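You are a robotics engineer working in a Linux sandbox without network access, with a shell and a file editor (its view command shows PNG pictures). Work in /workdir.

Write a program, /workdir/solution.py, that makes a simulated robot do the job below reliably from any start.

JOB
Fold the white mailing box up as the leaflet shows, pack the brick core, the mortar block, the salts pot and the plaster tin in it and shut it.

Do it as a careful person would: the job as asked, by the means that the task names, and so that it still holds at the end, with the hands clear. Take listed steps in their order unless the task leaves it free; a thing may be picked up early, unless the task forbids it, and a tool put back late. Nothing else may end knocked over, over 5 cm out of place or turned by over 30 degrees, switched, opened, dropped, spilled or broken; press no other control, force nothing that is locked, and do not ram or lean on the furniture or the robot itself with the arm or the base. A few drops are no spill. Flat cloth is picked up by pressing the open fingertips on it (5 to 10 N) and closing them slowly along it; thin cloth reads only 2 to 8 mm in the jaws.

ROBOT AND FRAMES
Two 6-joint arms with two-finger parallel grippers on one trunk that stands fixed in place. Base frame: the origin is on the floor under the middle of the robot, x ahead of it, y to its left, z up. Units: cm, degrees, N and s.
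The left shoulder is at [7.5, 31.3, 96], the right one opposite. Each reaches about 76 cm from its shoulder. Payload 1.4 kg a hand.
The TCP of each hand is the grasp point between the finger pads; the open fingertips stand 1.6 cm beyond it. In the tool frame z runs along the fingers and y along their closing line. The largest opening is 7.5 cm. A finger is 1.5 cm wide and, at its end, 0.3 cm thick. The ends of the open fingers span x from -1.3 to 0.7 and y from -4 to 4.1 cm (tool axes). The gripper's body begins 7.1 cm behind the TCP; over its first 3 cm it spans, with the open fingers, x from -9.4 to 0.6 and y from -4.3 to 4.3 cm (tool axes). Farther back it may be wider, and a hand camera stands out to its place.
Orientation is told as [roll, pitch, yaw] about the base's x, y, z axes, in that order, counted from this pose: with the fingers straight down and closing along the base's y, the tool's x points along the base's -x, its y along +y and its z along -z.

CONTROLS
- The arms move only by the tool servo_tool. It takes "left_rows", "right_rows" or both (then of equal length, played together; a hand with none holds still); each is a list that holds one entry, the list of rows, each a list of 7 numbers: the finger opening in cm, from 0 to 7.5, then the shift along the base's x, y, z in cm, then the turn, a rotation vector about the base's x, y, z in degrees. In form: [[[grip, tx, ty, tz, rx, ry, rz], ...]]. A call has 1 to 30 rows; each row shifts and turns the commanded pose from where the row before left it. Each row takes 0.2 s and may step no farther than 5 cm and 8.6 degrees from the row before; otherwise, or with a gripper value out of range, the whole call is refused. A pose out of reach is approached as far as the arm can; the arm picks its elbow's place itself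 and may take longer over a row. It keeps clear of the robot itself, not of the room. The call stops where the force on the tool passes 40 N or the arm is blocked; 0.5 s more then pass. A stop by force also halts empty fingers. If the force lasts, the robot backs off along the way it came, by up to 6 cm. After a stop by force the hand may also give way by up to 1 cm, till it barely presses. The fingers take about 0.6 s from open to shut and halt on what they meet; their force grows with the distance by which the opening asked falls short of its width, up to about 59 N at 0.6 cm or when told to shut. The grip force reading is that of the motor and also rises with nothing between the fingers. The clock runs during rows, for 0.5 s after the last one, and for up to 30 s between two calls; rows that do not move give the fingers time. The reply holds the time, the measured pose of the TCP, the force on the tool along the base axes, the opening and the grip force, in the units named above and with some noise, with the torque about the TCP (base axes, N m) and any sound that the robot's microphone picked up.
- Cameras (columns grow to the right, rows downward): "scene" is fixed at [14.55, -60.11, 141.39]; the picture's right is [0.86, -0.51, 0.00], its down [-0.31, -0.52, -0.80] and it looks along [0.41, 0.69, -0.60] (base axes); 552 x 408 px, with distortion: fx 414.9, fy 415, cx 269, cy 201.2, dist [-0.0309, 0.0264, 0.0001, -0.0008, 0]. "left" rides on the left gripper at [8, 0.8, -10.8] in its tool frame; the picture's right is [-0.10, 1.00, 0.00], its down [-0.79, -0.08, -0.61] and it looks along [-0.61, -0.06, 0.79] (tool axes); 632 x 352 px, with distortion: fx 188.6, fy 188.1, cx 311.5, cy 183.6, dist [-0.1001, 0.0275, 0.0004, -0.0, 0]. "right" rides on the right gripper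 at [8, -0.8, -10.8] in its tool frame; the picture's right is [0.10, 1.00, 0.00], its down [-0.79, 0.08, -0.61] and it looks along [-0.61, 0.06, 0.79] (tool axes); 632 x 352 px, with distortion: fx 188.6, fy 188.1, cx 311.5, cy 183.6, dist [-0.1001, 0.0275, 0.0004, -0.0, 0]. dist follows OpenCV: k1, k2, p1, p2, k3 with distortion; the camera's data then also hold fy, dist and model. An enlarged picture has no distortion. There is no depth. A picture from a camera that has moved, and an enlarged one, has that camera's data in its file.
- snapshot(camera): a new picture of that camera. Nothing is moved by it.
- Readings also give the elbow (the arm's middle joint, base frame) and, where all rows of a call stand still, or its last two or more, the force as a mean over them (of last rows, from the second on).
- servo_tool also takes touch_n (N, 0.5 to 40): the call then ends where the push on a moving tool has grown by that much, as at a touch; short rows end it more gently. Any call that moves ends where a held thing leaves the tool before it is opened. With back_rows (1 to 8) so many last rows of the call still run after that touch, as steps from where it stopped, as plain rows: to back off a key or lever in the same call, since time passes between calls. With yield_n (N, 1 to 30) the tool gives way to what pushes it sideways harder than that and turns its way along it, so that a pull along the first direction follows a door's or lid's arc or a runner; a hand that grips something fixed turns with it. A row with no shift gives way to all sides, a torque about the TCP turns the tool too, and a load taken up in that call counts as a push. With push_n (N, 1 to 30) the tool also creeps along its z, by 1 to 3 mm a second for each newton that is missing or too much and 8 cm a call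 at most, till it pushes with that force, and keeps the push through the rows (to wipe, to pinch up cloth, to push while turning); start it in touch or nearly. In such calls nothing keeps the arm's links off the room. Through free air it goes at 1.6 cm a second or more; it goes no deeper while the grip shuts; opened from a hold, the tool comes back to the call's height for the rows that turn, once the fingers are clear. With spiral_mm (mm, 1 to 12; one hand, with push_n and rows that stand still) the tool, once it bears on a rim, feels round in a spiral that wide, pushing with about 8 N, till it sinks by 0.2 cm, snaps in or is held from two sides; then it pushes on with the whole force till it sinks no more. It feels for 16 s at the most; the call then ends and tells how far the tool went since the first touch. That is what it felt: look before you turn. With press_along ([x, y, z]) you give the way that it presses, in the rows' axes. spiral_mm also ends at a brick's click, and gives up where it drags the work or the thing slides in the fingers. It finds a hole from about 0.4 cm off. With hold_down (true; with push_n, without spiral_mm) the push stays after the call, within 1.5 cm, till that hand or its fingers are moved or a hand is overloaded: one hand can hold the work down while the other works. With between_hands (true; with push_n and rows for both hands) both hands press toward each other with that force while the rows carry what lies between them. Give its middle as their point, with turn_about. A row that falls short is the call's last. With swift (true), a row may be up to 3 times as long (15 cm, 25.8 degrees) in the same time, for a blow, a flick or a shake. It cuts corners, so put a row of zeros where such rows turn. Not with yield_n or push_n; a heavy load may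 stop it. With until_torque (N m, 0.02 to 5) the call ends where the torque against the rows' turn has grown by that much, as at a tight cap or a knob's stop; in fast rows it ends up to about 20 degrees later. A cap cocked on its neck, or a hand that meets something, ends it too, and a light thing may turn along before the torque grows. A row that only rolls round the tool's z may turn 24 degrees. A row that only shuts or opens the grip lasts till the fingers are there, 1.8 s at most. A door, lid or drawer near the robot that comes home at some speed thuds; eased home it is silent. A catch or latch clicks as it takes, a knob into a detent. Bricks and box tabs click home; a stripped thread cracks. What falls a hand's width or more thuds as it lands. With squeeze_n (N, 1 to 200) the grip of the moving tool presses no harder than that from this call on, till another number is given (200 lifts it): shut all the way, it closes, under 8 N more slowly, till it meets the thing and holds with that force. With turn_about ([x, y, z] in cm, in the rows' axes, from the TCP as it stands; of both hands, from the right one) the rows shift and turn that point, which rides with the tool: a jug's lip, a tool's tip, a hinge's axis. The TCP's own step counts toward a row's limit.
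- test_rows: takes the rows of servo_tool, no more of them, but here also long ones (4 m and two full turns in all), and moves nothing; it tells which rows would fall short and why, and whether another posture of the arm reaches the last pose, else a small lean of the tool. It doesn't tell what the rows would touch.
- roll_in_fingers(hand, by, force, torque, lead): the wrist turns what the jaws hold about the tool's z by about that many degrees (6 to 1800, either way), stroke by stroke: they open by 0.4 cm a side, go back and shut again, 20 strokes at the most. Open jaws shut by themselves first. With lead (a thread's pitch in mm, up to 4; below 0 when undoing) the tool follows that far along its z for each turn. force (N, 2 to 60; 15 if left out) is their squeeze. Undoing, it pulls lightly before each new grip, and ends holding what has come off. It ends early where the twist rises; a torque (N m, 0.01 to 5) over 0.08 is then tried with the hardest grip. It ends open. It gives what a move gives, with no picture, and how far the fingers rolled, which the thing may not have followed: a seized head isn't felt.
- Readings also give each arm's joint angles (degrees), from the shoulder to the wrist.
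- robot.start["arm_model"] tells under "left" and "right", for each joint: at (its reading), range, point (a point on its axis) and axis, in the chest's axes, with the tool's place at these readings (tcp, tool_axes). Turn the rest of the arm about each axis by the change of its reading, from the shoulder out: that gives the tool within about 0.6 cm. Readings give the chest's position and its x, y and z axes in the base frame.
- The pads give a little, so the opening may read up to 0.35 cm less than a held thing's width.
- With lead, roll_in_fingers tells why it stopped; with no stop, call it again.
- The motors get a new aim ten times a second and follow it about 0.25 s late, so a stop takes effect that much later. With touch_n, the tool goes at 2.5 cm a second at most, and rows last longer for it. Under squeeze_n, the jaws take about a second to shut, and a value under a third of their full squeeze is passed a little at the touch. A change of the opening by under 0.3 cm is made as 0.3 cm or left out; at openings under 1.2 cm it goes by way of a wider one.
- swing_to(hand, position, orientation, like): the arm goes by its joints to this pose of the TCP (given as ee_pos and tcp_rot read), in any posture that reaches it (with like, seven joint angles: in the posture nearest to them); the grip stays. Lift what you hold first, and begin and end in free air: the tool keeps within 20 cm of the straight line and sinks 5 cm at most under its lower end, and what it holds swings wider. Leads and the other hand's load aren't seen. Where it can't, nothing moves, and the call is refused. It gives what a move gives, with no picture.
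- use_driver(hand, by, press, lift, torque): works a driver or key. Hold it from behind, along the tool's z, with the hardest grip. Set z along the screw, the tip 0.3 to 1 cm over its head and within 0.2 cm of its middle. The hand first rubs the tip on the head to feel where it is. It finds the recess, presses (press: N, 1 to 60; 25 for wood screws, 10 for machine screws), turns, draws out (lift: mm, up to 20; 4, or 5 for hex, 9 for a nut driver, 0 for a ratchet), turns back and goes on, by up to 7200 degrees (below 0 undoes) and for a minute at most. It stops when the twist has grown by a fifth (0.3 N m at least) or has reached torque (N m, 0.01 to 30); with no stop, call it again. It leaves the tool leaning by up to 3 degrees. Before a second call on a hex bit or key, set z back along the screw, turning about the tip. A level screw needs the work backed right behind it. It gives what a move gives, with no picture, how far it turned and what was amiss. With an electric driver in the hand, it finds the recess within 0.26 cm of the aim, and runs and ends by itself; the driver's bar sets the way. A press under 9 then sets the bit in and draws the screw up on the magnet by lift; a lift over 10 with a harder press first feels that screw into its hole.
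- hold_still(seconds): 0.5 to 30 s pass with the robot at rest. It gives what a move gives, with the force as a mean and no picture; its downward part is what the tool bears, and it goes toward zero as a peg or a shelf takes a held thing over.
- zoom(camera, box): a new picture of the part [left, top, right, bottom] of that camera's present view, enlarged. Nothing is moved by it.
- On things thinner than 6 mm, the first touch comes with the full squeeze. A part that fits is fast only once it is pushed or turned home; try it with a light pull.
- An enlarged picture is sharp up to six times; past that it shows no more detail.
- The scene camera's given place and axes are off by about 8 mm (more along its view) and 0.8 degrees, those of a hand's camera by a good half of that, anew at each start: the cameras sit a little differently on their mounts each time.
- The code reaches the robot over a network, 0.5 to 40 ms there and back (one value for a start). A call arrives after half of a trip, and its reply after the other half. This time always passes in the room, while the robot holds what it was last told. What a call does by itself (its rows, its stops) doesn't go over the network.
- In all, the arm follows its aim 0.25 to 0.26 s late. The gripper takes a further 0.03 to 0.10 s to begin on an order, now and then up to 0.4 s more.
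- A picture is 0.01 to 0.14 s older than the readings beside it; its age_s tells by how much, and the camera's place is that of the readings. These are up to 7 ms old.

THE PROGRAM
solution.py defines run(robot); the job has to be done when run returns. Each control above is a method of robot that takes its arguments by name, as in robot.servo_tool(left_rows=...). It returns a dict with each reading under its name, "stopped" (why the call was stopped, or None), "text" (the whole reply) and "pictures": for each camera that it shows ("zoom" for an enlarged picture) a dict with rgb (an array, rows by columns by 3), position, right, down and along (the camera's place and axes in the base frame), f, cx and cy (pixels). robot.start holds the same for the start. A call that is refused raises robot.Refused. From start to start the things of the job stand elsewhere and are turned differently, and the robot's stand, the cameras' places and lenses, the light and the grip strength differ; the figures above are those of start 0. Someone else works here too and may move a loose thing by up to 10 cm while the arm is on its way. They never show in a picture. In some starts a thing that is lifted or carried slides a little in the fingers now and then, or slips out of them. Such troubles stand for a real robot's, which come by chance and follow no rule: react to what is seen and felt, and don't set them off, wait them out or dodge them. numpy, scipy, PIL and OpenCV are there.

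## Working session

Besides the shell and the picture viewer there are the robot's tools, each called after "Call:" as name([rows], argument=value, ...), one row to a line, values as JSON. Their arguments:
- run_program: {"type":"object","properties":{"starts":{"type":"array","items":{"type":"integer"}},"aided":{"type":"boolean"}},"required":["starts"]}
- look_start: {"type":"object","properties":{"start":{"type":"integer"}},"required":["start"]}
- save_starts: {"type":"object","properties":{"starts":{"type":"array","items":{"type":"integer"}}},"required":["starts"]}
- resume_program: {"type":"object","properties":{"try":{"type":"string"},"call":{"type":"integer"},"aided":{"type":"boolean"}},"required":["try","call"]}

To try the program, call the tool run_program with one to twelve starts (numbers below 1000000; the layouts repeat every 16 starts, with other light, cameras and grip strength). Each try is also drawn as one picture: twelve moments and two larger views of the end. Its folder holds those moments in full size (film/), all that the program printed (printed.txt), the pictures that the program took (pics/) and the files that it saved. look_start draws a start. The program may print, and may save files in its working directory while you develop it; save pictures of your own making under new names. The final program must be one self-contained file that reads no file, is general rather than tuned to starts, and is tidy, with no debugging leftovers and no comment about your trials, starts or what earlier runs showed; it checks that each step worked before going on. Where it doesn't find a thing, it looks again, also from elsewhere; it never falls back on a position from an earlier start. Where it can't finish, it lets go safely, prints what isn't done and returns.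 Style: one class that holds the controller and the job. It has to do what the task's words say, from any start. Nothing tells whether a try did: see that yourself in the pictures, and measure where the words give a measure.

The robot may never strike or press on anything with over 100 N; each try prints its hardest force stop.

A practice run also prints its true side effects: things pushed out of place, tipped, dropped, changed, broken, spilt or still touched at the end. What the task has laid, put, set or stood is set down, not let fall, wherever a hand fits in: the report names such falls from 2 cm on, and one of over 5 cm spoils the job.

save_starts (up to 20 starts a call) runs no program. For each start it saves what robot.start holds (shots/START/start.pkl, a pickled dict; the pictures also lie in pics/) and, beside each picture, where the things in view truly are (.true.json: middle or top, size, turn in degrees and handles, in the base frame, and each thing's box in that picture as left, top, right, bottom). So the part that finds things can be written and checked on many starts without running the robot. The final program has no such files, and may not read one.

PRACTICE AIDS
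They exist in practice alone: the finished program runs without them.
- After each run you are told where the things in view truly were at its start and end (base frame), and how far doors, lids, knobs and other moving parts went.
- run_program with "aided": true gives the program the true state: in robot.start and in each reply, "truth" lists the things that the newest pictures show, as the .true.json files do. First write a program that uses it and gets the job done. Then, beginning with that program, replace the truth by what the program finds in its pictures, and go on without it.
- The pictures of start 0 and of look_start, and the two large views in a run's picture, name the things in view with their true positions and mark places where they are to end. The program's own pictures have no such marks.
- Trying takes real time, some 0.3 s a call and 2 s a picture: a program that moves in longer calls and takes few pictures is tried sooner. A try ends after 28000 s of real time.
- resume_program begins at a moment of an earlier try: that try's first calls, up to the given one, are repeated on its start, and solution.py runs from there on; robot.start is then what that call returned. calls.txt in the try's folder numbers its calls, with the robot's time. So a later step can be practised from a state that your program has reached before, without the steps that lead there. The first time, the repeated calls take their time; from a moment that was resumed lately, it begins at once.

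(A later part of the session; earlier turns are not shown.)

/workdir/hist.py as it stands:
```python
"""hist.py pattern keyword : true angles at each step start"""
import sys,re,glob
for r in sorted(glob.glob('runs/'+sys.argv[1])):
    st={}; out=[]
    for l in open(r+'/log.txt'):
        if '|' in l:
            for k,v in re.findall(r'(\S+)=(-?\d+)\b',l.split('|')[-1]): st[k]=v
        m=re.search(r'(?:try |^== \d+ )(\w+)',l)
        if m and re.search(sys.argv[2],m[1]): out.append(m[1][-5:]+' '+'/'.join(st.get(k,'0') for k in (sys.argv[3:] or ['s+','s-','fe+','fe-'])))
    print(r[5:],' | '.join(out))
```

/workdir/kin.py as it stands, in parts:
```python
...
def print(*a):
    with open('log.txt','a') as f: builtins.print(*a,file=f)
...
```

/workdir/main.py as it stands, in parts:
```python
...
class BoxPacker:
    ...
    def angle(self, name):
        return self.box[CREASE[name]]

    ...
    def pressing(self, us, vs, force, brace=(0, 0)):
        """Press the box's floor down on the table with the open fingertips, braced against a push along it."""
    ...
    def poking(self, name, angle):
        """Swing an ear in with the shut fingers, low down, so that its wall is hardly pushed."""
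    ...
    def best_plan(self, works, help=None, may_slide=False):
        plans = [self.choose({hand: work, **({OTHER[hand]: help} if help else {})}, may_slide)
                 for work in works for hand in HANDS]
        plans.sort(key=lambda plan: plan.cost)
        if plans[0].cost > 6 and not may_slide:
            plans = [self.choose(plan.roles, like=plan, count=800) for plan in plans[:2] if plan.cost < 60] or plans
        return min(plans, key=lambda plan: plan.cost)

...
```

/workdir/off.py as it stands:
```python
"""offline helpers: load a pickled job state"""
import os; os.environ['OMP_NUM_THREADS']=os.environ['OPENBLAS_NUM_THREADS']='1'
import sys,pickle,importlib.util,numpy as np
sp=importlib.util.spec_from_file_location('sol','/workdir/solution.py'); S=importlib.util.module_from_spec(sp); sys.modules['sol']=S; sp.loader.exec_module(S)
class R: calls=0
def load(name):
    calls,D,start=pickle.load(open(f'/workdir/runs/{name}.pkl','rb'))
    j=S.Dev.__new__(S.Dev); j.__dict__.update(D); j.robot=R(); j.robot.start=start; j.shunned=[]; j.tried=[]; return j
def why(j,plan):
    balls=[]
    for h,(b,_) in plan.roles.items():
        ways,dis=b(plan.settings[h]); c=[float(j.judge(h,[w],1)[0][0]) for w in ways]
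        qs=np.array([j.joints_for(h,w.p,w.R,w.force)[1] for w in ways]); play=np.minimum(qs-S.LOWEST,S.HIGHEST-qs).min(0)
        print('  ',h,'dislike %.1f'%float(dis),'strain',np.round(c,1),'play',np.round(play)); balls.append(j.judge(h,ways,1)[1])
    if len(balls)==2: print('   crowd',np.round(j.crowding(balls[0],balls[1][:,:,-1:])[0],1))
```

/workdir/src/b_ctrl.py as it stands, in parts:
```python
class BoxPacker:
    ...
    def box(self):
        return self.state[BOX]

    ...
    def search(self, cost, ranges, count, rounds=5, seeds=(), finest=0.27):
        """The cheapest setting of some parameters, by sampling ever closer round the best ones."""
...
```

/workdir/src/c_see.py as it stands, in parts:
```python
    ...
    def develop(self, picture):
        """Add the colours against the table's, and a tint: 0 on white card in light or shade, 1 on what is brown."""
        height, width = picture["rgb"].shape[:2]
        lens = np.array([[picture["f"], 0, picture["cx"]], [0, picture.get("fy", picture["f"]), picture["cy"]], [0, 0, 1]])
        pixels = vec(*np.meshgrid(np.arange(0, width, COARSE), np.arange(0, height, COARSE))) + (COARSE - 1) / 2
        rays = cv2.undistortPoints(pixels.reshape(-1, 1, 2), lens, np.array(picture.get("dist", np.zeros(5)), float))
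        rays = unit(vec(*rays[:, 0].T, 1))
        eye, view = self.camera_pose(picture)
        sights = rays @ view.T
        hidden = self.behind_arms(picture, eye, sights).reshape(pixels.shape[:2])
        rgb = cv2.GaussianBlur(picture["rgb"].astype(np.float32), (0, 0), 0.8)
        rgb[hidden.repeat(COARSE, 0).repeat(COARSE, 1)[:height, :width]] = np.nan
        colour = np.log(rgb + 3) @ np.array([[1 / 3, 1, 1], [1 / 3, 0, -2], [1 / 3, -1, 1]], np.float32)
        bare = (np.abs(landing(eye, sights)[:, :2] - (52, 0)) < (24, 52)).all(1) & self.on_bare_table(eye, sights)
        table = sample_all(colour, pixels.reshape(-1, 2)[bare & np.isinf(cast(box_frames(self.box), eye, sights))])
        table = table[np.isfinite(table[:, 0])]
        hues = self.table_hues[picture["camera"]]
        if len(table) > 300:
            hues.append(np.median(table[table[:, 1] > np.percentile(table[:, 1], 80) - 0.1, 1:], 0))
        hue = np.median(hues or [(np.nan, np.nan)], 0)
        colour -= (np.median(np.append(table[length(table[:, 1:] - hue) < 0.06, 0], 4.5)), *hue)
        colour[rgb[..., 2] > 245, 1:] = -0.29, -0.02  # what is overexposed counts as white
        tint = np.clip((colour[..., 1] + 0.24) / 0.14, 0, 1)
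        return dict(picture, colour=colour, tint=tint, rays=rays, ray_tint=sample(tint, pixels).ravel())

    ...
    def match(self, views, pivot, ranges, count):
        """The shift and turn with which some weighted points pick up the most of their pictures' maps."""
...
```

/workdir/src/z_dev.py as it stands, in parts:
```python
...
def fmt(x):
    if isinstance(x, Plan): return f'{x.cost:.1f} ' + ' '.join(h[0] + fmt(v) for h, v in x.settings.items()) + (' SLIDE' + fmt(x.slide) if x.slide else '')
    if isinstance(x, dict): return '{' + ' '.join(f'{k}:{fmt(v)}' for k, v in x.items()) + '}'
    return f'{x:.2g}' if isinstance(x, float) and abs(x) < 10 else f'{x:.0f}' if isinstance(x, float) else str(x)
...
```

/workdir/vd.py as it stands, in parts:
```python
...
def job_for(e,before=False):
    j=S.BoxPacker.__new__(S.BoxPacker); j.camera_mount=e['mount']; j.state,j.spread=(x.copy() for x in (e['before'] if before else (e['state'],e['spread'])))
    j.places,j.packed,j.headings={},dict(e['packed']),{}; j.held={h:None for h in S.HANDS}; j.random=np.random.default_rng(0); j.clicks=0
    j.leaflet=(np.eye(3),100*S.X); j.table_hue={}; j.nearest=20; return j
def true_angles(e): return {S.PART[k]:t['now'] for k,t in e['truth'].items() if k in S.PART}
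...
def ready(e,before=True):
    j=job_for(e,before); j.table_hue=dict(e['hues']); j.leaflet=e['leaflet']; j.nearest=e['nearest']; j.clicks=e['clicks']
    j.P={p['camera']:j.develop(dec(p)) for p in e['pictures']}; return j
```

```bash
cd /workdir && sed -i "s/j.table_hue={}/j.table_hues={c:[] for c in S.CAMERAS}/; s/j.table_hue=dict(e\['hues'\])/j.table_hues={c:[e['hues'][c]]*5 if c in e['hues'] else [] for c in S.CAMERAS}/" vd.py; sed -i 's/if len(table) > 300:/if len(table) > 500:/' src/c_see.py; cat summ.sh; for n in 96 97 99 100 103 104 105 107 110; do echo "--- $n"; grep "AGAIN\|setback\|stopped\|WRONG\|POOR\|YAW\|snagged\|rock\|LEFT\|square\|thud\| end " runs/073_start$n/log.txt | cut -c1-150; done
```

```text
#!/bin/bash
# summ.sh runs... : brief log
for r in "$@"; do echo "#### $r"; grep -v '^   \.' runs/$r/log.txt | sed -E 's/ [lr]\{[^}]*\}//g; s/ c[0-9]+ (plan|else|then|seen|sample|gap|rock) / \1 /; s/^== ([0-9]+) (.*) call ([0-9]+) t=.*/[\1 \2 c\3]/; s/seen [0-9]+-[0-9]+ all [0-9]+-[0-9]+/=>/; s/raise_|fold_|_front//' | tr '\n' ';' | sed -E "s,stopped in row [0-9]+ ,,g; s,\(the readings[^;]*;,,g; s,the commanded pose is now the measured one,,g; s,\];,],g; s, ;,;,g" | tr -s ' '; echo; done
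--- 96
== 2 raise_side side- AGAIN2 call 63 t=104 cpu=8
== 3 raise_side side- AGAIN3 call 87 t=140 cpu=11
   ## c167 stopped stopped in row 3 (left hand): the arm was blocked (hand on something outside); the commanded pose is now the measured one
 c172 setback stopped in row 3 (left hand): the arm was blocked (hand on something outside); the commanded pose is now the measured one
== 5 raise_side side+ AGAIN2 call 175 t=280 cpu=35
   ## c210 stopped stopped in row 1 (left hand): the arm was blocked (hand on something outside); the commanded pose is now the measured one
 c215 setback stopped in row 1 (left hand): the arm was blocked (hand on something outside); the commanded pose is now the measured one
== 6 raise_side side+ AGAIN3 call 218 t=345 cpu=46
   ## c248 stopped stopped in row 1 (left hand): the arm was blocked (hand on something outside); the commanded pose is now the measured one
 c253 setback stopped in row 1 (left hand): the arm was blocked (hand on something outside); the commanded pose is now the measured one
== 7 raise_side side+ AGAIN4 call 256 t=393 cpu=56
== 8 raise_side side+ AGAIN5 call 278 t=426 cpu=60
== 12 fold_ear front ear- AGAIN2 call 462 t=752 cpu=132
== 14 square_side side- call 529 t=882 cpu=164
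== 15 square_side side+ call 547 t=905 cpu=167
 c658 rock 1.5 59
 c730 seen 36-1 all 354-99 w+=92 WRONG flap=-2/-8 
 c748 POOR FIT 411-283
 c779 seen 8-3 all 438-142 w-=94 WRONG flap=-2/-8 
 c797 POOR FIT 261-196
 c932 seen 72-1 all 509-21 lid=95 flap=86 w+=98 WRONG be-=83/90 
== 27 end call 937 t=1603 cpu=333
LEFT 0 back=88 front=90 inner=90 be-=90 fe-=90 w-=94 s-=90 lid=94 flap=85 be+=90 fe+=90 w+=94 s+=90 top=89 at=51.6,-6.5,14/0
--- 97
 c38 POOR FIT 123-156
 c99 seen 61-22 all 445-73 s-=94 fe-=-37 be-=-25 WRONG be-=-25/-38 
 c124 seen 139-3 all 443-20 s+=3 fe+=0 be+=0 WRONG be-=-25/-38 
== 3 raise_side side+ AGAIN2 call 124 t=208 cpu=17
   ## c142 stopped stopped in row 1 (left hand): the arm was blocked (hand on something outside); the commanded pose is now the measured one
 c147 setback stopped in row 1 (left hand): the arm was blocked (hand on something outside); the commanded pose is now the measured one
 c150 seen 95-3 all 426-36 s+=5 fe+=0 be+=0 WRONG be-=-25/-38 
== 4 raise_side side+ AGAIN3 call 150 t=238 cpu=20
 c290 POOR FIT 172-112
 c412 setback the arm would meet the other arm
== 9 square_side side- call 415 t=704 cpu=128
== 10 square_side side+ call 434 t=733 cpu=132
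 c549 rock 1.8 56
 c804 seen 22-6 all 380-79 lid=95 flap=86 w+=95 WRONG be-=97/91 
== 22 end call 809 t=1419 cpu=283
LEFT 0 back=88 front=90 inner=92 be-=91 fe-=90 w-=92 s-=91 lid=95 flap=85 be+=90 fe+=90 w+=93 s+=89 top=88 at=54.5,-7.8,20/0
--- 99
 c109 seen 87-9 all 573-22 s-=94 fe-=-25 be-=-36 WRONG fe-=-25/-40 
 c133 seen 147-3 all 523-15 s+=1 fe+=-0 be+=0 WRONG fe-=-25/-40 
== 3 raise_side side+ AGAIN2 call 133 t=239 cpu=36
 c158 seen 134-3 all 659-20 s+=1 fe+=-0 be+=0 WRONG fe-=-27/-40 
== 4 raise_side side+ AGAIN3 call 158 t=285 cpu=44
 c182 seen 138-2 all 631-21 s+=1 fe+=-0 be+=0 WRONG fe-=-30/-40 
== 5 raise_side side+ AGAIN4 call 182 t=326 cpu=52
 c206 seen 118-2 all 489-21 s+=13 fe+=-0 be+=-0 WRONG fe-=-31/-40 
== 6 raise_side side+ AGAIN5 call 239 t=425 cpu=68
   ## c382 stopped stopped in row 1 (right hand): the arm was blocked (hand on something outside); the commanded pose is now the measured one
 c387 setback stopped in row 1 (right hand): the arm was blocked (hand on something outside); the commanded pose is now the measured one
== 9 fold_ear back ear+ AGAIN2 call 390 t=677 cpu=131
   ## c414 stopped stopped in row 1 (right hand): the arm was blocked (hand on something outside); the commanded pose is now the measured one
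 c419 setback stopped in row 1 (right hand): the arm was blocked (hand on something outside); the commanded pose is now the measured one
== 10 fold_ear back ear+ AGAIN3 call 422 t=735 cpu=158
 c492 setback the arm would meet the robot's body
== 12 fold_ear front ear- AGAIN2 call 495 t=883 cpu=201
 c509 setback the arm would meet the robot's body
== 13 fold_ear front ear- AGAIN3 call 512 t=924 cpu=225
 c526 setback the arm would meet the robot's body
== 14 fold_ear front ear- AGAIN4 call 529 t=964 cpu=251
 c557 setback the arm would meet the other arm
== 16 square_side side- call 609 t=1114 cpu=288
== 17 square_side side+ call 626 t=1140 cpu=291
 c756 rock 1.6 54
 c812 POOR FIT 218-137
== 29 end call 1036 t=1884 cpu=459
LEFT 0 back=88 front=90 inner=90 be-=90 fe-=90 w-=94 s-=91 lid=95 flap=85 be+=90 fe+=90 w+=93 s+=90 top=90 at=48.9,-12.8,8/0
--- 100
 c58 seen 42-5 all 329-16 s-=21 fe-=-0 be-=-0 WRONG s-=21/7 
== 2 raise_side side- AGAIN2 call 100 t=163 cpu=12
== 4 raise_side side+ AGAIN2 call 193 t=320 cpu=38
== 9 square_side side- call 421 t=732 cpu=140
== 10 square_side side+ call 441 t=760 cpu=143
 c546 setback the card didn't move as it should
== 13 roll_front inner AGAIN2 call 550 t=949 cpu=184
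 c586 rock 1.6 54
 c704 seen 45-10 all 547-148 w-=96 WRONG flap=4/-5 
== 23 end call 871 t=1544 cpu=344
LEFT 0 back=88 front=90 inner=97 be-=90 fe-=90 w-=92 s-=90 lid=95 flap=85 be+=90 fe+=90 w+=93 s+=89 top=82 at=42.6,-17.1,1/0
--- 103
 c295 setback the arm would meet the robot's body
== 7 fold_ear back ear- AGAIN2 call 298 t=545 cpu=116
 c335 seen 10-8 all 637-36 be-=28 WRONG be-=28/44 
== 8 fold_ear back ear- AGAIN3 call 345 t=639 cpu=142
== 9 square_side side- call 373 t=686 cpu=147
== 10 square_side side+ call 394 t=714 cpu=150
 c505 rock 1.6 52
 c565 seen 19-11 all 505-83 w+=100 WRONG w+=100/94 
 c608 seen 32-5 all 438-84 w-=97 WRONG flap=3/-6 
 c659 setback the mortar block isn't in the fingers as it should be
== 19 pack mortar block AGAIN2 call 662 t=1222 cpu=263
== 23 end call 774 t=1385 cpu=289
LEFT 0 back=88 front=90 inner=89 be-=90 fe-=90 w-=92 s-=91 lid=95 flap=85 be+=90 fe+=90 w+=93 s+=91 top=90 at=51.3,-5.2,17/0
--- 104
== 3 raise_side side- AGAIN2 call 152 t=260 cpu=34
 c359 setback the arm would meet the robot's body
== 8 fold_ear back ear- AGAIN2 call 362 t=647 cpu=131
 c373 setback the arm would meet the other arm
== 9 fold_ear back ear- AGAIN3 call 376 t=694 cpu=158
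== 10 square_side side- call 429 t=789 cpu=191
== 11 square_side side+ call 450 t=821 cpu=194
 c556 setback the card didn't move as it should
== 14 roll_front inner AGAIN2 call 565 t=1017 cpu=237
 c600 rock 1.5 52
 c671 POOR FIT 416-272
== 24 end call 868 t=1579 cpu=360
LEFT 0 back=88 front=90 inner=89 be-=90 fe-=90 w-=93 s-=91 lid=95 flap=85 be+=90 fe+=90 w+=91 s+=90 top=91 at=48.2,-11.0,8/0
--- 105
== 7 square_side side- call 351 t=603 cpu=116
== 8 square_side side+ call 372 t=630 cpu=119
 c486 rock 1.5 56
 c610 seen 28-8 all 498-161 w-=69 WRONG w-=69/94 
== 14 fold_wing wing- AGAIN2 call 610 t=1081 cpu=243
 c689 setback the mortar block isn't in the fingers as it should be
== 18 pack mortar block AGAIN2 call 692 t=1246 cpu=277
== 22 end call 816 t=1426 cpu=304
LEFT 0 back=88 front=90 inner=90 be-=90 fe-=90 w-=89 s-=90 lid=94 flap=86 be+=90 fe+=90 w+=93 s+=90 top=89 at=49.2,-6.8,15/0
--- 107
== 2 raise_side side- AGAIN2 call 53 t=99 cpu=8
 c133 seen 67-10 all 560-22 s-=94 fe-=-25 be-=-30 WRONG fe-=-25/-33 
== 4 raise_side side+ AGAIN2 call 199 t=339 cpu=44
 c402 setback the card didn't move as it should
== 9 fold_ear back ear- AGAIN2 call 406 t=722 cpu=155
== 10 square_side side- call 435 t=769 cpu=162
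== 11 square_side side+ call 452 t=799 cpu=165
 c564 rock 1.7 51
 c834 POOR FIT 291-221
== 23 end call 839 t=1479 cpu=293
LEFT 0 back=88 front=90 inner=93 be-=90 fe-=90 w-=93 s-=91 lid=95 flap=85 be+=90 fe+=90 w+=92 s+=91 top=86 at=52.3,-3.2,19/0
--- 110
== 3 raise_side side+ AGAIN2 call 156 t=259 cpu=34
 c219 seen 123-15 all 461-40 s+=97 fe+=-39 be+=-25 WRONG be+=-25/-41 
 c298 setback the card didn't move as it should
== 6 fold_ear back ear+ AGAIN2 call 312 t=520 cpu=99
== 9 fold_ear back ear- AGAIN2 call 404 t=693 cpu=134
== 10 square_side side- call 432 t=742 cpu=140
== 11 square_side side+ call 453 t=773 cpu=143
 c587 rock 1.7 59
 c734 setback the mortar block isn't there
== 20 pack mortar block AGAIN2 call 737 t=1310 cpu=294
 c861 seen 44-5 all 415-40 lid=45 flap=76 w+=92 WRONG flap=76/57 
== 24 shut lid AGAIN2 call 861 t=1489 cpu=333
 c866 POOR FIT 264-179
   ## c901 stopped stopped in row 1 (left hand): the arm was blocked (hand on something outside); the commanded pose is now the measured one
 c906 setback stopped in row 1 (left hand): the arm was blocked (hand on something outside); the commanded pose is now the measured one
== 25 shut lid AGAIN3 call 909 t=1544 cpu=343
 c929 seen 378-152 all 378-152 WRONG lid=47/38 WRONG back=64/48 
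== 26 end call 982 t=1659 cpu=373
LEFT 0 back=88 front=90 inner=89 be-=90 fe-=90 w-=94 s-=91 lid=95 flap=85 be+=90 fe+=90 w+=93 s+=91 top=90 at=49.5,-11.2,13/0
```

```bash
cd /workdir && grep -v "^   \." runs/073_start101/log.txt | sed -n '8,60p' | cut -c1-190; awk '/== 5 /,0' runs/073_start101/log.txt | grep "^   \." | cut -c1-110 | head -60
```

```text
== 1 raise_side side- call 32 t=58 cpu=4
 c32 plan 18.7 r{place:3.5 slant:29 flip:-0.11} l{u:0.2 v:3.5 heading:14 lean:-4.7 effort:1}
 c32 else 2.9 r{place:4.5 slant:18 flip:-0.98} l{u:4.3 v:3.3 heading:-0.75 lean:2.3 effort:1} SLIDE{x:-8.4 y:-0.033 turn:0}
 c32 plan 0.1 l{u:-3 v:7 heading:-15 lean:-1.9}
 c51 seen 332-30 all 332-30 
 c51 then 3.0 r{place:3.9 slant:27 flip:-0.54} l{u:2.5 v:3.4 heading:3 lean:3 effort:0.99}
 c73 seen 43-1 all 281-16 s-=21 fe-=0 be-=-0 
 c73 plan 1.8 r{place:3.6 slant:23 spin:143 lean:-0.5 follow:-15} l{u:0.65 v:3.5 heading:-25 lean:-6.2 effort:0.93}
 c114 seen 100-16 all 406-24 s-=96 fe-=-40 be-=-35 
== 2 raise_side side+ call 114 t=186 cpu=28
 c114 plan 4.8 l{place:4.4 slant:19 flip:-0.1} r{u:-3.5 v:-3.5 heading:130 lean:-33 effort:0.97}
 c114 else 4.0 l{place:4.5 slant:19 flip:0.68} r{u:-3.5 v:-1.9 heading:-64 lean:13 effort:1} SLIDE{x:-1.1 y:-6.9 turn:20}
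 c134 seen 82-3 all 320-17 s+=2 fe+=-0 be+=0 
== 3 raise_side side+ AGAIN2 call 134 t=231 cpu=40
 c134 plan 5.0 l{place:4.5 slant:21 flip:-0.82} r{u:-4.4 v:-3.5 heading:-33 lean:6.9 effort:0.95}
 c134 else 4.0 l{place:4.5 slant:8.7 flip:1} r{u:-2.2 v:-2.9 heading:-72 lean:17 effort:0.91} SLIDE{x:-1.4 y:-5.8 turn:23}
 c154 seen 86-3 all 331-17 s+=19 fe+=0 be+=0 
 c154 plan 5.4 l{place:3.2 slant:45 spin:101 lean:0.12 follow:16} r{u:-3.5 v:-2.9 heading:11 lean:-12 effort:0.97}
 c154 else 3.1 l{place:4.5 slant:24 spin:146 lean:23 follow:9.8} r{u:-1.9 v:-3.2 heading:112 lean:-20 effort:0.92} SLIDE{x:-1 y:-7.6 turn:23}
 c154 plan 0.0 l{u:-13 v:4 heading:-2.9 flip:0.48}
 c172 seen 290-29 all 290-29 
 c172 then 1.6 l{place:4.6 slant:24 spin:130 lean:26 follow:11} r{u:-3.5 v:-3.5 heading:14 lean:-4.1 effort:0.95}
 c215 seen 189-18 all 598-44 s+=96 fe+=-41 be+=-39 
== 4 fold_ear front ear+ call 215 t=376 cpu=69
 c215 plan 13.9 l{about x:-35 about y:-18 heading:59 follow:0.43} r{u:-5.2 v:-6 heading:-26 lean:11 effort:0.85}
 c215 else 6.2 l{about x:-15 about y:3 heading:-1.2 follow:0.23} r{u:-3.7 v:5.3 heading:40 lean:-19 effort:0.83} SLIDE{x:-0.27 y:6.2 turn:40}
 c215 plan 0.1 r{u:-13 v:4 heading:-2.1 flip:1}
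 c232 seen 432-43 all 432-43 
 c232 then 5.1 l{about x:-17 about y:-13 heading:66 follow:0.56} r{u:-3.5 v:4.7 heading:53 lean:-22 effort:0.97}
 c254 setback the card didn't move as it should
 c258 seen 28-3 all 461-8 fe+=0 
== 5 fold_ear front ear+ AGAIN2 call 258 t=445 cpu=98
 c258 plan 5.2 l{about x:-19 about y:-7.8 heading:31 follow:0.56} r{u:-6 v:5.8 heading:92 lean:-13 effort:0.92}
 c258 else 3.7 l{about x:-14 about y:4.5 heading:-8.5 follow:0.27} r{u:6 v:6 heading:-85 lean:23 effort:1} SLIDE{x:-0.25 y:-4.9 turn:28}
 c296 seen 12-0 all 429-7 fe+=91 
 c301 seen 24-0 all 402-24 fe+=93 
== 6 fold_ear back ear+ call 301 t=513 cpu=111
   . c261 r z0.3 -0.1 0.3 0.2 F 0.5 -0.6 -9.7 g 5.96 | lid=-2
   . c262 r z0.2 -0.1 0.1 0.3 F 0.5 -0.6 -15.4 g 5.96 | 
   . c267 l z0.5 -0.0 0.5 -0.6 F 0.3 -0.1 1.0 | 
   . c271 l z1.2 -0.8 0.1 0.1 F -0.3 0.1 1.1 | fe+=12
   . c272 l z1.1 -0.4 0.2 0.1 F -1.5 -0.5 -1.5 | fe+=24
   . c273 l z0.8 -0.1 0.2 -0.0 F -1.7 -0.7 -3.0 | fe+=36 s+=92
   . c274 l z0.6 0.6 -0.2 -0.1 F -1.3 0.9 -1.1 | fe+=43
   . c275 l z0.9 1.3 -1.2 -0.0 F -2.6 2.1 -1.9 | 
   . c276 l z1.0 1.1 -1.1 0.1 F -3.6 3.5 -1.0 | fe+=45
   . c277 l z1.0 1.0 -1.1 0.2 F -4.4 4.4 -1.1 | s+=94
   . c278 l z1.3 1.2 -1.8 0.3 F -4.8 5.8 -2.4 | front=-2 fe+=57
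   . c279 l z1.2 1.2 -1.8 0.3 F -5.4 6.4 -3.4 | 
   . c280 l z1.2 1.1 -1.7 0.3 F -5.1 6.7 -3.1 | at=44.4,7.4,85/0
   . c281 l z1.0 -0.4 -0.4 -0.0 F -2.6 5.3 -1.8 | front=0 fe+=94 at=43.8,7.4,87/0
   . c282 l z1.4 -0.4 -0.9 0.3 F -1.3 5.6 -1.7 | at=43.3,7.7,90/0
   . c283 l z1.3 -0.4 -0.9 0.4 F -0.6 5.9 -2.8 | 
   . c284 l z1.3 -0.3 -0.9 0.4 F -0.1 6.2 -3.4 | at=43.3,7.8,90/0
   . c285 l z1.6 -0.2 -0.9 0.7 F 0.2 6.1 -5.0 | at=42.6,8.2,94/0
   . c286 l z1.6 -0.2 -1.0 0.7 F 0.5 6.4 -6.6 | 
   . c287 l z1.6 -0.2 -1.0 0.7 F 0.8 6.5 -7.1 | 
   . c288 l z1.7 -0.6 -1.4 0.8 F 1.6 6.2 -8.3 | at=42.2,8.5,96/0
   . c289 l z1.7 -0.5 -1.4 0.8 F 2.0 6.3 -8.0 | 
   . c290 l z1.7 -0.4 -1.4 0.8 F 2.1 6.3 -8.1 | at=42.2,8.5,97/0
```

```bash
cd /workdir && python3 - <<'EOF'
import re,glob
for pat in ('069','073'):
  for f in sorted(glob.glob(f'runs/{pat}_*/log.txt')):
    out=[];cur=None
    for l in open(f):
        m=re.match(r'== \d+ (\S+) (.*) call',l)
        if m:
            cur=m[1]=='fold_ear'
            if cur: out.append('| '+m[2].replace('front ear','f').replace('back ear','b').replace(' AGAIN','#'))
        elif cur:
            m=re.match(r' c\d+ (plan|else|then) ([\d.]+) .*about',l)
            if m: out.append({'plan':'','else':'e','then':'t'}[m[1]]+m[2]+(re.search(r'turn:(\S+)}',l)[1].join('()') if m[1]=='else' else ''))
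            if 'setback' in l: out.append('X'+('body' if 'body' in l else 'other' if 'other arm' in l else 'blk' if 'blocked' in l else 'move'))
    print(f.split('start')[1][:3].strip('/'),' '.join(out))
EOF
python3 hist.py '073_*' 'fold_ear front ear\+$|raise_front|roll_front' s+ s- fe+ fe- be+ be- 2>&1 | cut -c1-220 | head -50
```

```text
81 | f+ 12.9 e4.1(-30) t4.8 | b+ 4.7 e5.7(24) Xmove | b+#2 5.1 e5.1(13) | f- 11.5 e3.5(32) t3.6 | b- 7.5 e6.0(-21) t4.8
82 | f+ 9.6 e6.5(-16) t7.0 | b+ 5.8 e5.3(-11) | f- 3.8 | b- 21.1 e6.1(-20) t6.6
83 | f+ 5.1 e4.0(15) | b+ 15.9 e9.6(40) t6.5 | f- 4.8 e4.3(22) | b- 3.7
84 | f+ 5.4 e6.7(-0.84) | b+ 7.3 e6.1(24) | f- 10.9 e4.5(34) t2.7 | b- 4.3
85 
86 
88 | f+ 5.5 e4.7(19) | b+ 7.3 e5.8(29) t5.3 | f- 7.7 e2.2(18) t1.4 | b- 11.9 e3.7(-8.1) t3.3
89 | f+ 9.9 e3.2(-28) t2.4 | b+ 2.0 | f- 5.0 e3.9(11) | b- 11.1 e6.2(2.5) t5.5
90 | f+ 1.8 | b+ 5.1 e3.7(-16) | f- 9.7 e5.3(-37) t5.3 | b- 5.7 e5.7(12) | b-#2 2.6
91 | f+ 4.6 e4.6(2.1) | b+ 8.1 e5.6(40) t5.0 | f- 13.0 e3.7(40) t2.9 | b- 11.2 e5.0(-39) t4.6
92 | f+ 15.6 e6.4(-23) t5.5 | b+ 4.7 e4.9(17) | f- 8.2 e3.6(32) t2.8 | b- 8.3 e5.0(-30) t4.7
93 | f+ 3.5 | b+ 4.3 | f- 7.6 e4.3(35) t2.4 | b- 3.6
100 | f+ 3.5 | b+ 4.6 e4.0(9.3) | f- 7.4 e4.1(23) t2.6 | b- 5.2 e2.6(-31) t2.4
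101 | f+ 13.9 e6.2(40) t5.1 Xmove | f+#2 5.2 e3.7(28) | b+
102 | f+ 16.1 e6.6(-40) t5.5 | b+
103 | f+ 5.3 e6.2(-4.5) | b+ 5.0 e3.5(3.4) | f- 8.7 e4.2(31) t4.8 | b- 8.4 e6.8(2.2) t5.5 Xbody | b-#2 5.5 e6.3(10) | b-#3 1.9
104 | f+ 7.9 e4.9(-36) t5.2 | b+ 4.3 | f- 24.9 e4.3(38) t2.7 | b- 11.9 e10.6(-14) Xbody | b-#2 10.3 e9.5(-12) Xother | b-#3 11.8 e7.9(-13) t6.1
105 | f+ 7.7 e3.0(-27) t2.8 | b+ 3.3 | f- 7.7 e4.0(12) t3.3 | b- 10.9 e5.9(-13) t5.5
107 | f+ 5.4 e7.4(1.8) | b+ 9.0 e4.8(35) t4.2 | f- 6.4 e3.6(24) t3.6 | b- 6.4 e4.9(28) Xmove | b-#2 1.9
110 | f+ 15.5 e7.1(40) t6.1 | b+ 6.0 e5.6(-5.2) Xmove | b+#2 2.3 | f- 3.3 | b- 5.6 e4.7(21) | b-#2 3.1
111 
96 | f+ 11.7 e5.4(-40) t4.0 | b+ 3.4 | f- 6.6 e5.4(40) | f-#2 1.9 | b- 5.2 e3.7(-22)
97 | f+ 13.2 e4.6(-40) t3.0 | b+ 2.4 | f- 6.4 e3.0(30) t3.5 | b- 15.5 e5.0(14) t3.7 Xother
99 | f+ 4.8 e4.3(12) | b+ 12.9 e10.3(-11) t8.8 Xblk | b+#2 8.9 e8.8(24) Xblk | b+#3 4.8 e3.9(35) | f- 12.5 e7.7(26) t6.2 Xbody | f-#2 6.3 e7.2(-7.3) Xbody | f-#3 5.4 e7.1(-5.8) Xbody | f-#4 5.3 e7.1(-7.5) Xother | b- 4.1
073_start100 front 86/88/88/91/89/90 | front 86/88/88/91/89/90 | front 86/88/88/91/89/90
073_start101 
073_start102 
073_start103 front 92/92/87/94/89/89 | front 92/92/89/92/89/89
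073_start104 front 92/92/87/94/88/92 | front 92/92/89/94/88/92 | front 81/92/87/94/88/92
073_start105 front 86/92/89/92/88/86 | front 86/92/89/92/88/86
073_start107 front 92/92/88/92/86/90 | front 92/92/90/92/86/90
073_start110 front 92/92/87/94/88/90 | front 92/92/89/94/88/90
073_start111 
073_start96 front 87/92/87/88/88/83 | front 87/92/87/88/88/83
073_start97 front 89/92/87/96/85/101 | front 87/92/87/96/85/101
073_start99 front 89/92/93/100/86/92 | front 89/92/93/100/86/92
```

```bash
cd /workdir && for a in "99 492" "99 509" "99 526" "99 557" "103 295" "104 359" "104 373" "97 412"; do set -- $a; echo "--- $a"; grep -B5 -m1 "c$2 setback" runs/073_start$1/log.txt | cut -c1-170 | grep -v "else\|seen"; done; cat > _a.py <<'EOF'
from off import *
from multiprocessing import Pool
import io,contextlib
def ear(a):
    j=load(a[0]); f=io.StringIO()
    with contextlib.redirect_stdout(f):
        p=j.best_plan([j.poking(a[1],148)], j.pressing((-6,6),(-6,6),15)); print(a, 'at %.0f,%.0f,%.0f'%tuple(j.box[S.POSE]), '%.0f'%j.angle(a[1]), S.fmt(p)); why(j,p)
    return f.getvalue()
with Pool(2) as P:
    for o in P.imap(ear,[('073_start99/state9','back ear+'),('073_start99/state13','front ear-'),('073_start104/state8','back ear-'),('073_start103/state7','back ear-')]): print(o)
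EOF
python3 _a.py
```

```text
--- 99 492
 c476 then 6.2 l{about x:-14 about y:-20 heading:-179 follow:0.41} r{u:4.7 v:-2.5 heading:99 lean:-21 effort:0.98}
   . c480 r z0.3 -0.1 -0.1 0.2 F 0.3 1.0 -9.0 g 5.88 | 
   . c481 r z0.1 -0.0 0.0 0.2 F 0.2 1.4 -14.5 g 5.87 | 
   ## c487  as the arm can: row 2 (row 2: the arm would meet the robot's body; short by 1.0 cm and 0.0 degrees)
 c492 setback the arm would meet the robot's body
--- 99 509
 c495 plan 6.3 l{about x:-3.2 about y:-18 heading:-180 follow:0.44} r{u:5.4 v:-1.7 heading:81 lean:-19 effort:0.91}
   . c498 r z0.2 -0.1 -0.0 0.1 F 0.3 1.3 -8.6 g 6.06 | 
   . c499 r z0.1 -0.0 0.1 0.2 F 0.2 1.3 -13.6 g 6.06 | 
   ## c504  as the arm can: row 3 (row 3: the arm would meet the robot's body; short by 1.8 cm and 0.0 degrees)
 c509 setback the arm would meet the robot's body
--- 99 526
 c512 plan 5.4 l{about x:-3 about y:-20 heading:180 follow:0.45} r{u:3.1 v:0.88 heading:99 lean:-33 effort:0.99}
   . c515 r z0.3 -0.0 -0.2 0.2 F 0.2 1.0 -8.6 g 6.04 | s+=78 at=47.1,-1.1,-27/0
   . c516 r z0.1 0.0 -0.1 0.2 F 0.2 1.3 -14.7 g 6.04 | 
   ## c521  as the arm can: row 2 (row 2: the arm would meet the robot's body; short by 0.9 cm and 0.0 degrees)
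 c526 setback the arm would meet the robot's body
--- 99 557
   . c548 l z1.0 -0.1 -0.6 -0.2 F 0.2 1.8 -0.7 | fe-=97 s-=91
   . c549 l z1.5 0.1 -0.4 0.2 F -0.5 2.0 0.1 | fe-=136 s-=87
   . c550 l z1.4 -0.1 0.1 0.1 F -0.4 1.2 -0.3 | fe-=166 s-=83
   ## c552 far as the arm can: row 8 (row 8: the arm would meet the other arm; short by 0.5 cm and 0.0 degrees)
   ## c554 far as the arm can: row 3 (row 3: the arm would meet the other arm; short by 1.1 cm and 0.0 degrees)
 c557 setback the arm would meet the other arm
--- 103 295
 c285 then 5.5 r{about x:14 about y:-16 heading:180 follow:0.32} l{u:4 v:3.5 heading:-73 lean:-11 effort:0.97}
   . c288 l z0.1 -0.3 0.1 -0.0 F 0.0 -0.3 -8.0 g 6.01 | 
   . c289 l z-0.0 -0.3 0.0 0.1 F -0.3 -0.1 -13.0 g 6.01 | 
   ## c290 s the arm can: row 13 (row 13: the arm would meet the robot's body; short by 0.4 cm and 1.0 degrees)
 c295 setback the arm would meet the robot's body
--- 104 359
 c345 plan 11.9 r{about x:35 about y:-19 heading:82 follow:0} l{u:5.5 v:-0.32 heading:-110 lean:-15 effort:1}
   . c348 l z0.3 -0.1 0.2 0.2 F 0.5 -1.2 -10.0 g 5.88 | 
   . c349 l z0.1 -0.1 0.0 0.3 F 0.8 -1.4 -16.0 g 5.88 | 
   ## c354  as the arm can: row 1 (row 1: the arm would meet the robot's body; short by 1.2 cm and 0.0 degrees)
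 c359 setback the arm would meet the robot's body
--- 104 373
 c362 plan 10.3 l{about x:-2.6 about y:-0.14 heading:-74 follow:0.5} r{u:1.5 v:-6 heading:37 lean:-13 effort:1}
   . c366 r z0.3 -0.5 0.1 0.2 F 0.2 -0.3 -10.7 g 6.09 | at=39.8,-1.9,31/0
   . c367 r z0.3 -0.4 0.0 0.4 F -0.2 -0.3 -17.4 g 6.09 | 
   ## c368 r as the arm can: row 15 (row 15: the arm would meet the other arm; short by 2.3 cm and 2.0 degrees)
 c373 setback the arm would meet the other arm
--- 97 412
   . c402 r z2.3 0.0 1.3 0.0 F 0.7 -3.1 -0.3 | be-=93 at=46.0,-0.3,44/0
   . c403 r z2.4 0.1 -0.1 0.2 F 0.8 -2.0 -1.3 | be-=125
   . c404 r z2.2 0.1 -0.4 0.1 F -0.1 -1.1 -0.9 | be-=160
   . c405 r z1.8 -0.2 -0.4 -0.0 F -1.1 -0.2 0.0 | be-=169 s-=78
   ## c407 far as the arm can: row 8 (row 8: the arm would meet the other arm; short by 0.5 cm and 0.0 degrees)
 c412 setback the arm would meet the other arm
('073_start99/state9', 'back ear+') at 39,1,-52 21 9.0 r{about x:27 about y:-9.3 heading:-8 follow:0.57} l{u:-3.1 v:-6 heading:-126 lean:8.6 effort:0.87}
   right dislike 3.2 strain [0.4 0.2 0.8 1.6 3.8 4.  2.4 1.1 0.7 0.6 0.7 0.9 1.9 0. ] play [118.  44.   5.  36.  63.  79.]
   left dislike 1.0 strain [0.1 0.1 0.2] play [91. 63. 53. 28. 81. 51.]
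   crowd [0.  0.1 0.1 0.1 0.3 0.4 0.4 0.3 0.3 0.2 0.1 0.2 0.2 0.1]

('073_start99/state13', 'front ear-') at 46,-1,-28 -41 4.6 l{about x:-3 about y:-20 heading:-180 follow:0.4} r{u:5.4 v:-5 heading:80 lean:-9.7 effort:0.99}
   left dislike 0.4 strain [1.8 1.9 1.7 1.5 1.4 0.9 0.5 0.3 0.6 1.9 2.2 3.  0.2 0.2] play [80. 67. 55. 50. 70.  6.]
   right dislike 0.1 strain [0.  0.3 0.6] play [120.  56.  37.  33.  77.  70.]
   crowd [0.  0.  0.  0.  0.  0.  0.  0.1 0.1 0.2 0.3 0.3 0.1 0.5]

('073_start104/state8', 'back ear-') at 40,-2,32 -37 10.3 l{about x:-2.6 about y:-0.14 heading:-74 follow:0.5} r{u:1.5 v:-6 heading:37 lean:-13 effort:1}
   left dislike 4.2 strain [0.9 4.9 4.2 3.  2.4 1.9 1.6 1.2 0.7 0.7 1.2 2.5 0.8 0.1] play [81. 79. 63. 45. 86.  8.]
   right dislike 0.0 strain [0.  0.2 0.4] play [117.  61.  50.  38.  87. 112.]
   crowd [0.4 0.1 0.  0.  0.  0.  0.  0.1 0.1 0.1 0.1 0.7 0.  0.2]

('073_start103/state7', 'back ear-') at 45,5,30 -39 5.5 l{about x:-16 about y:-21 heading:-87 follow:0.037} r{u:-5.3 v:-6 heading:25 lean:-8 effort:1}
   left dislike 3.2 strain [0.5 0.9 1.7 1.5 1.3 0.9 0.5 0.3 0.3 0.2 0.4 1.2 0.1 0. ] play [90. 90. 30. 77. 82. 67.]
   right dislike 0.0 strain [0.  0.1 0.2] play [114.  58.  42.  33.  87. 107.]
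   crowd [0.  0.  0.  0.  0.  0.  0.  0.  0.1 0.1 0.2 0.3 0.  0. ]
```

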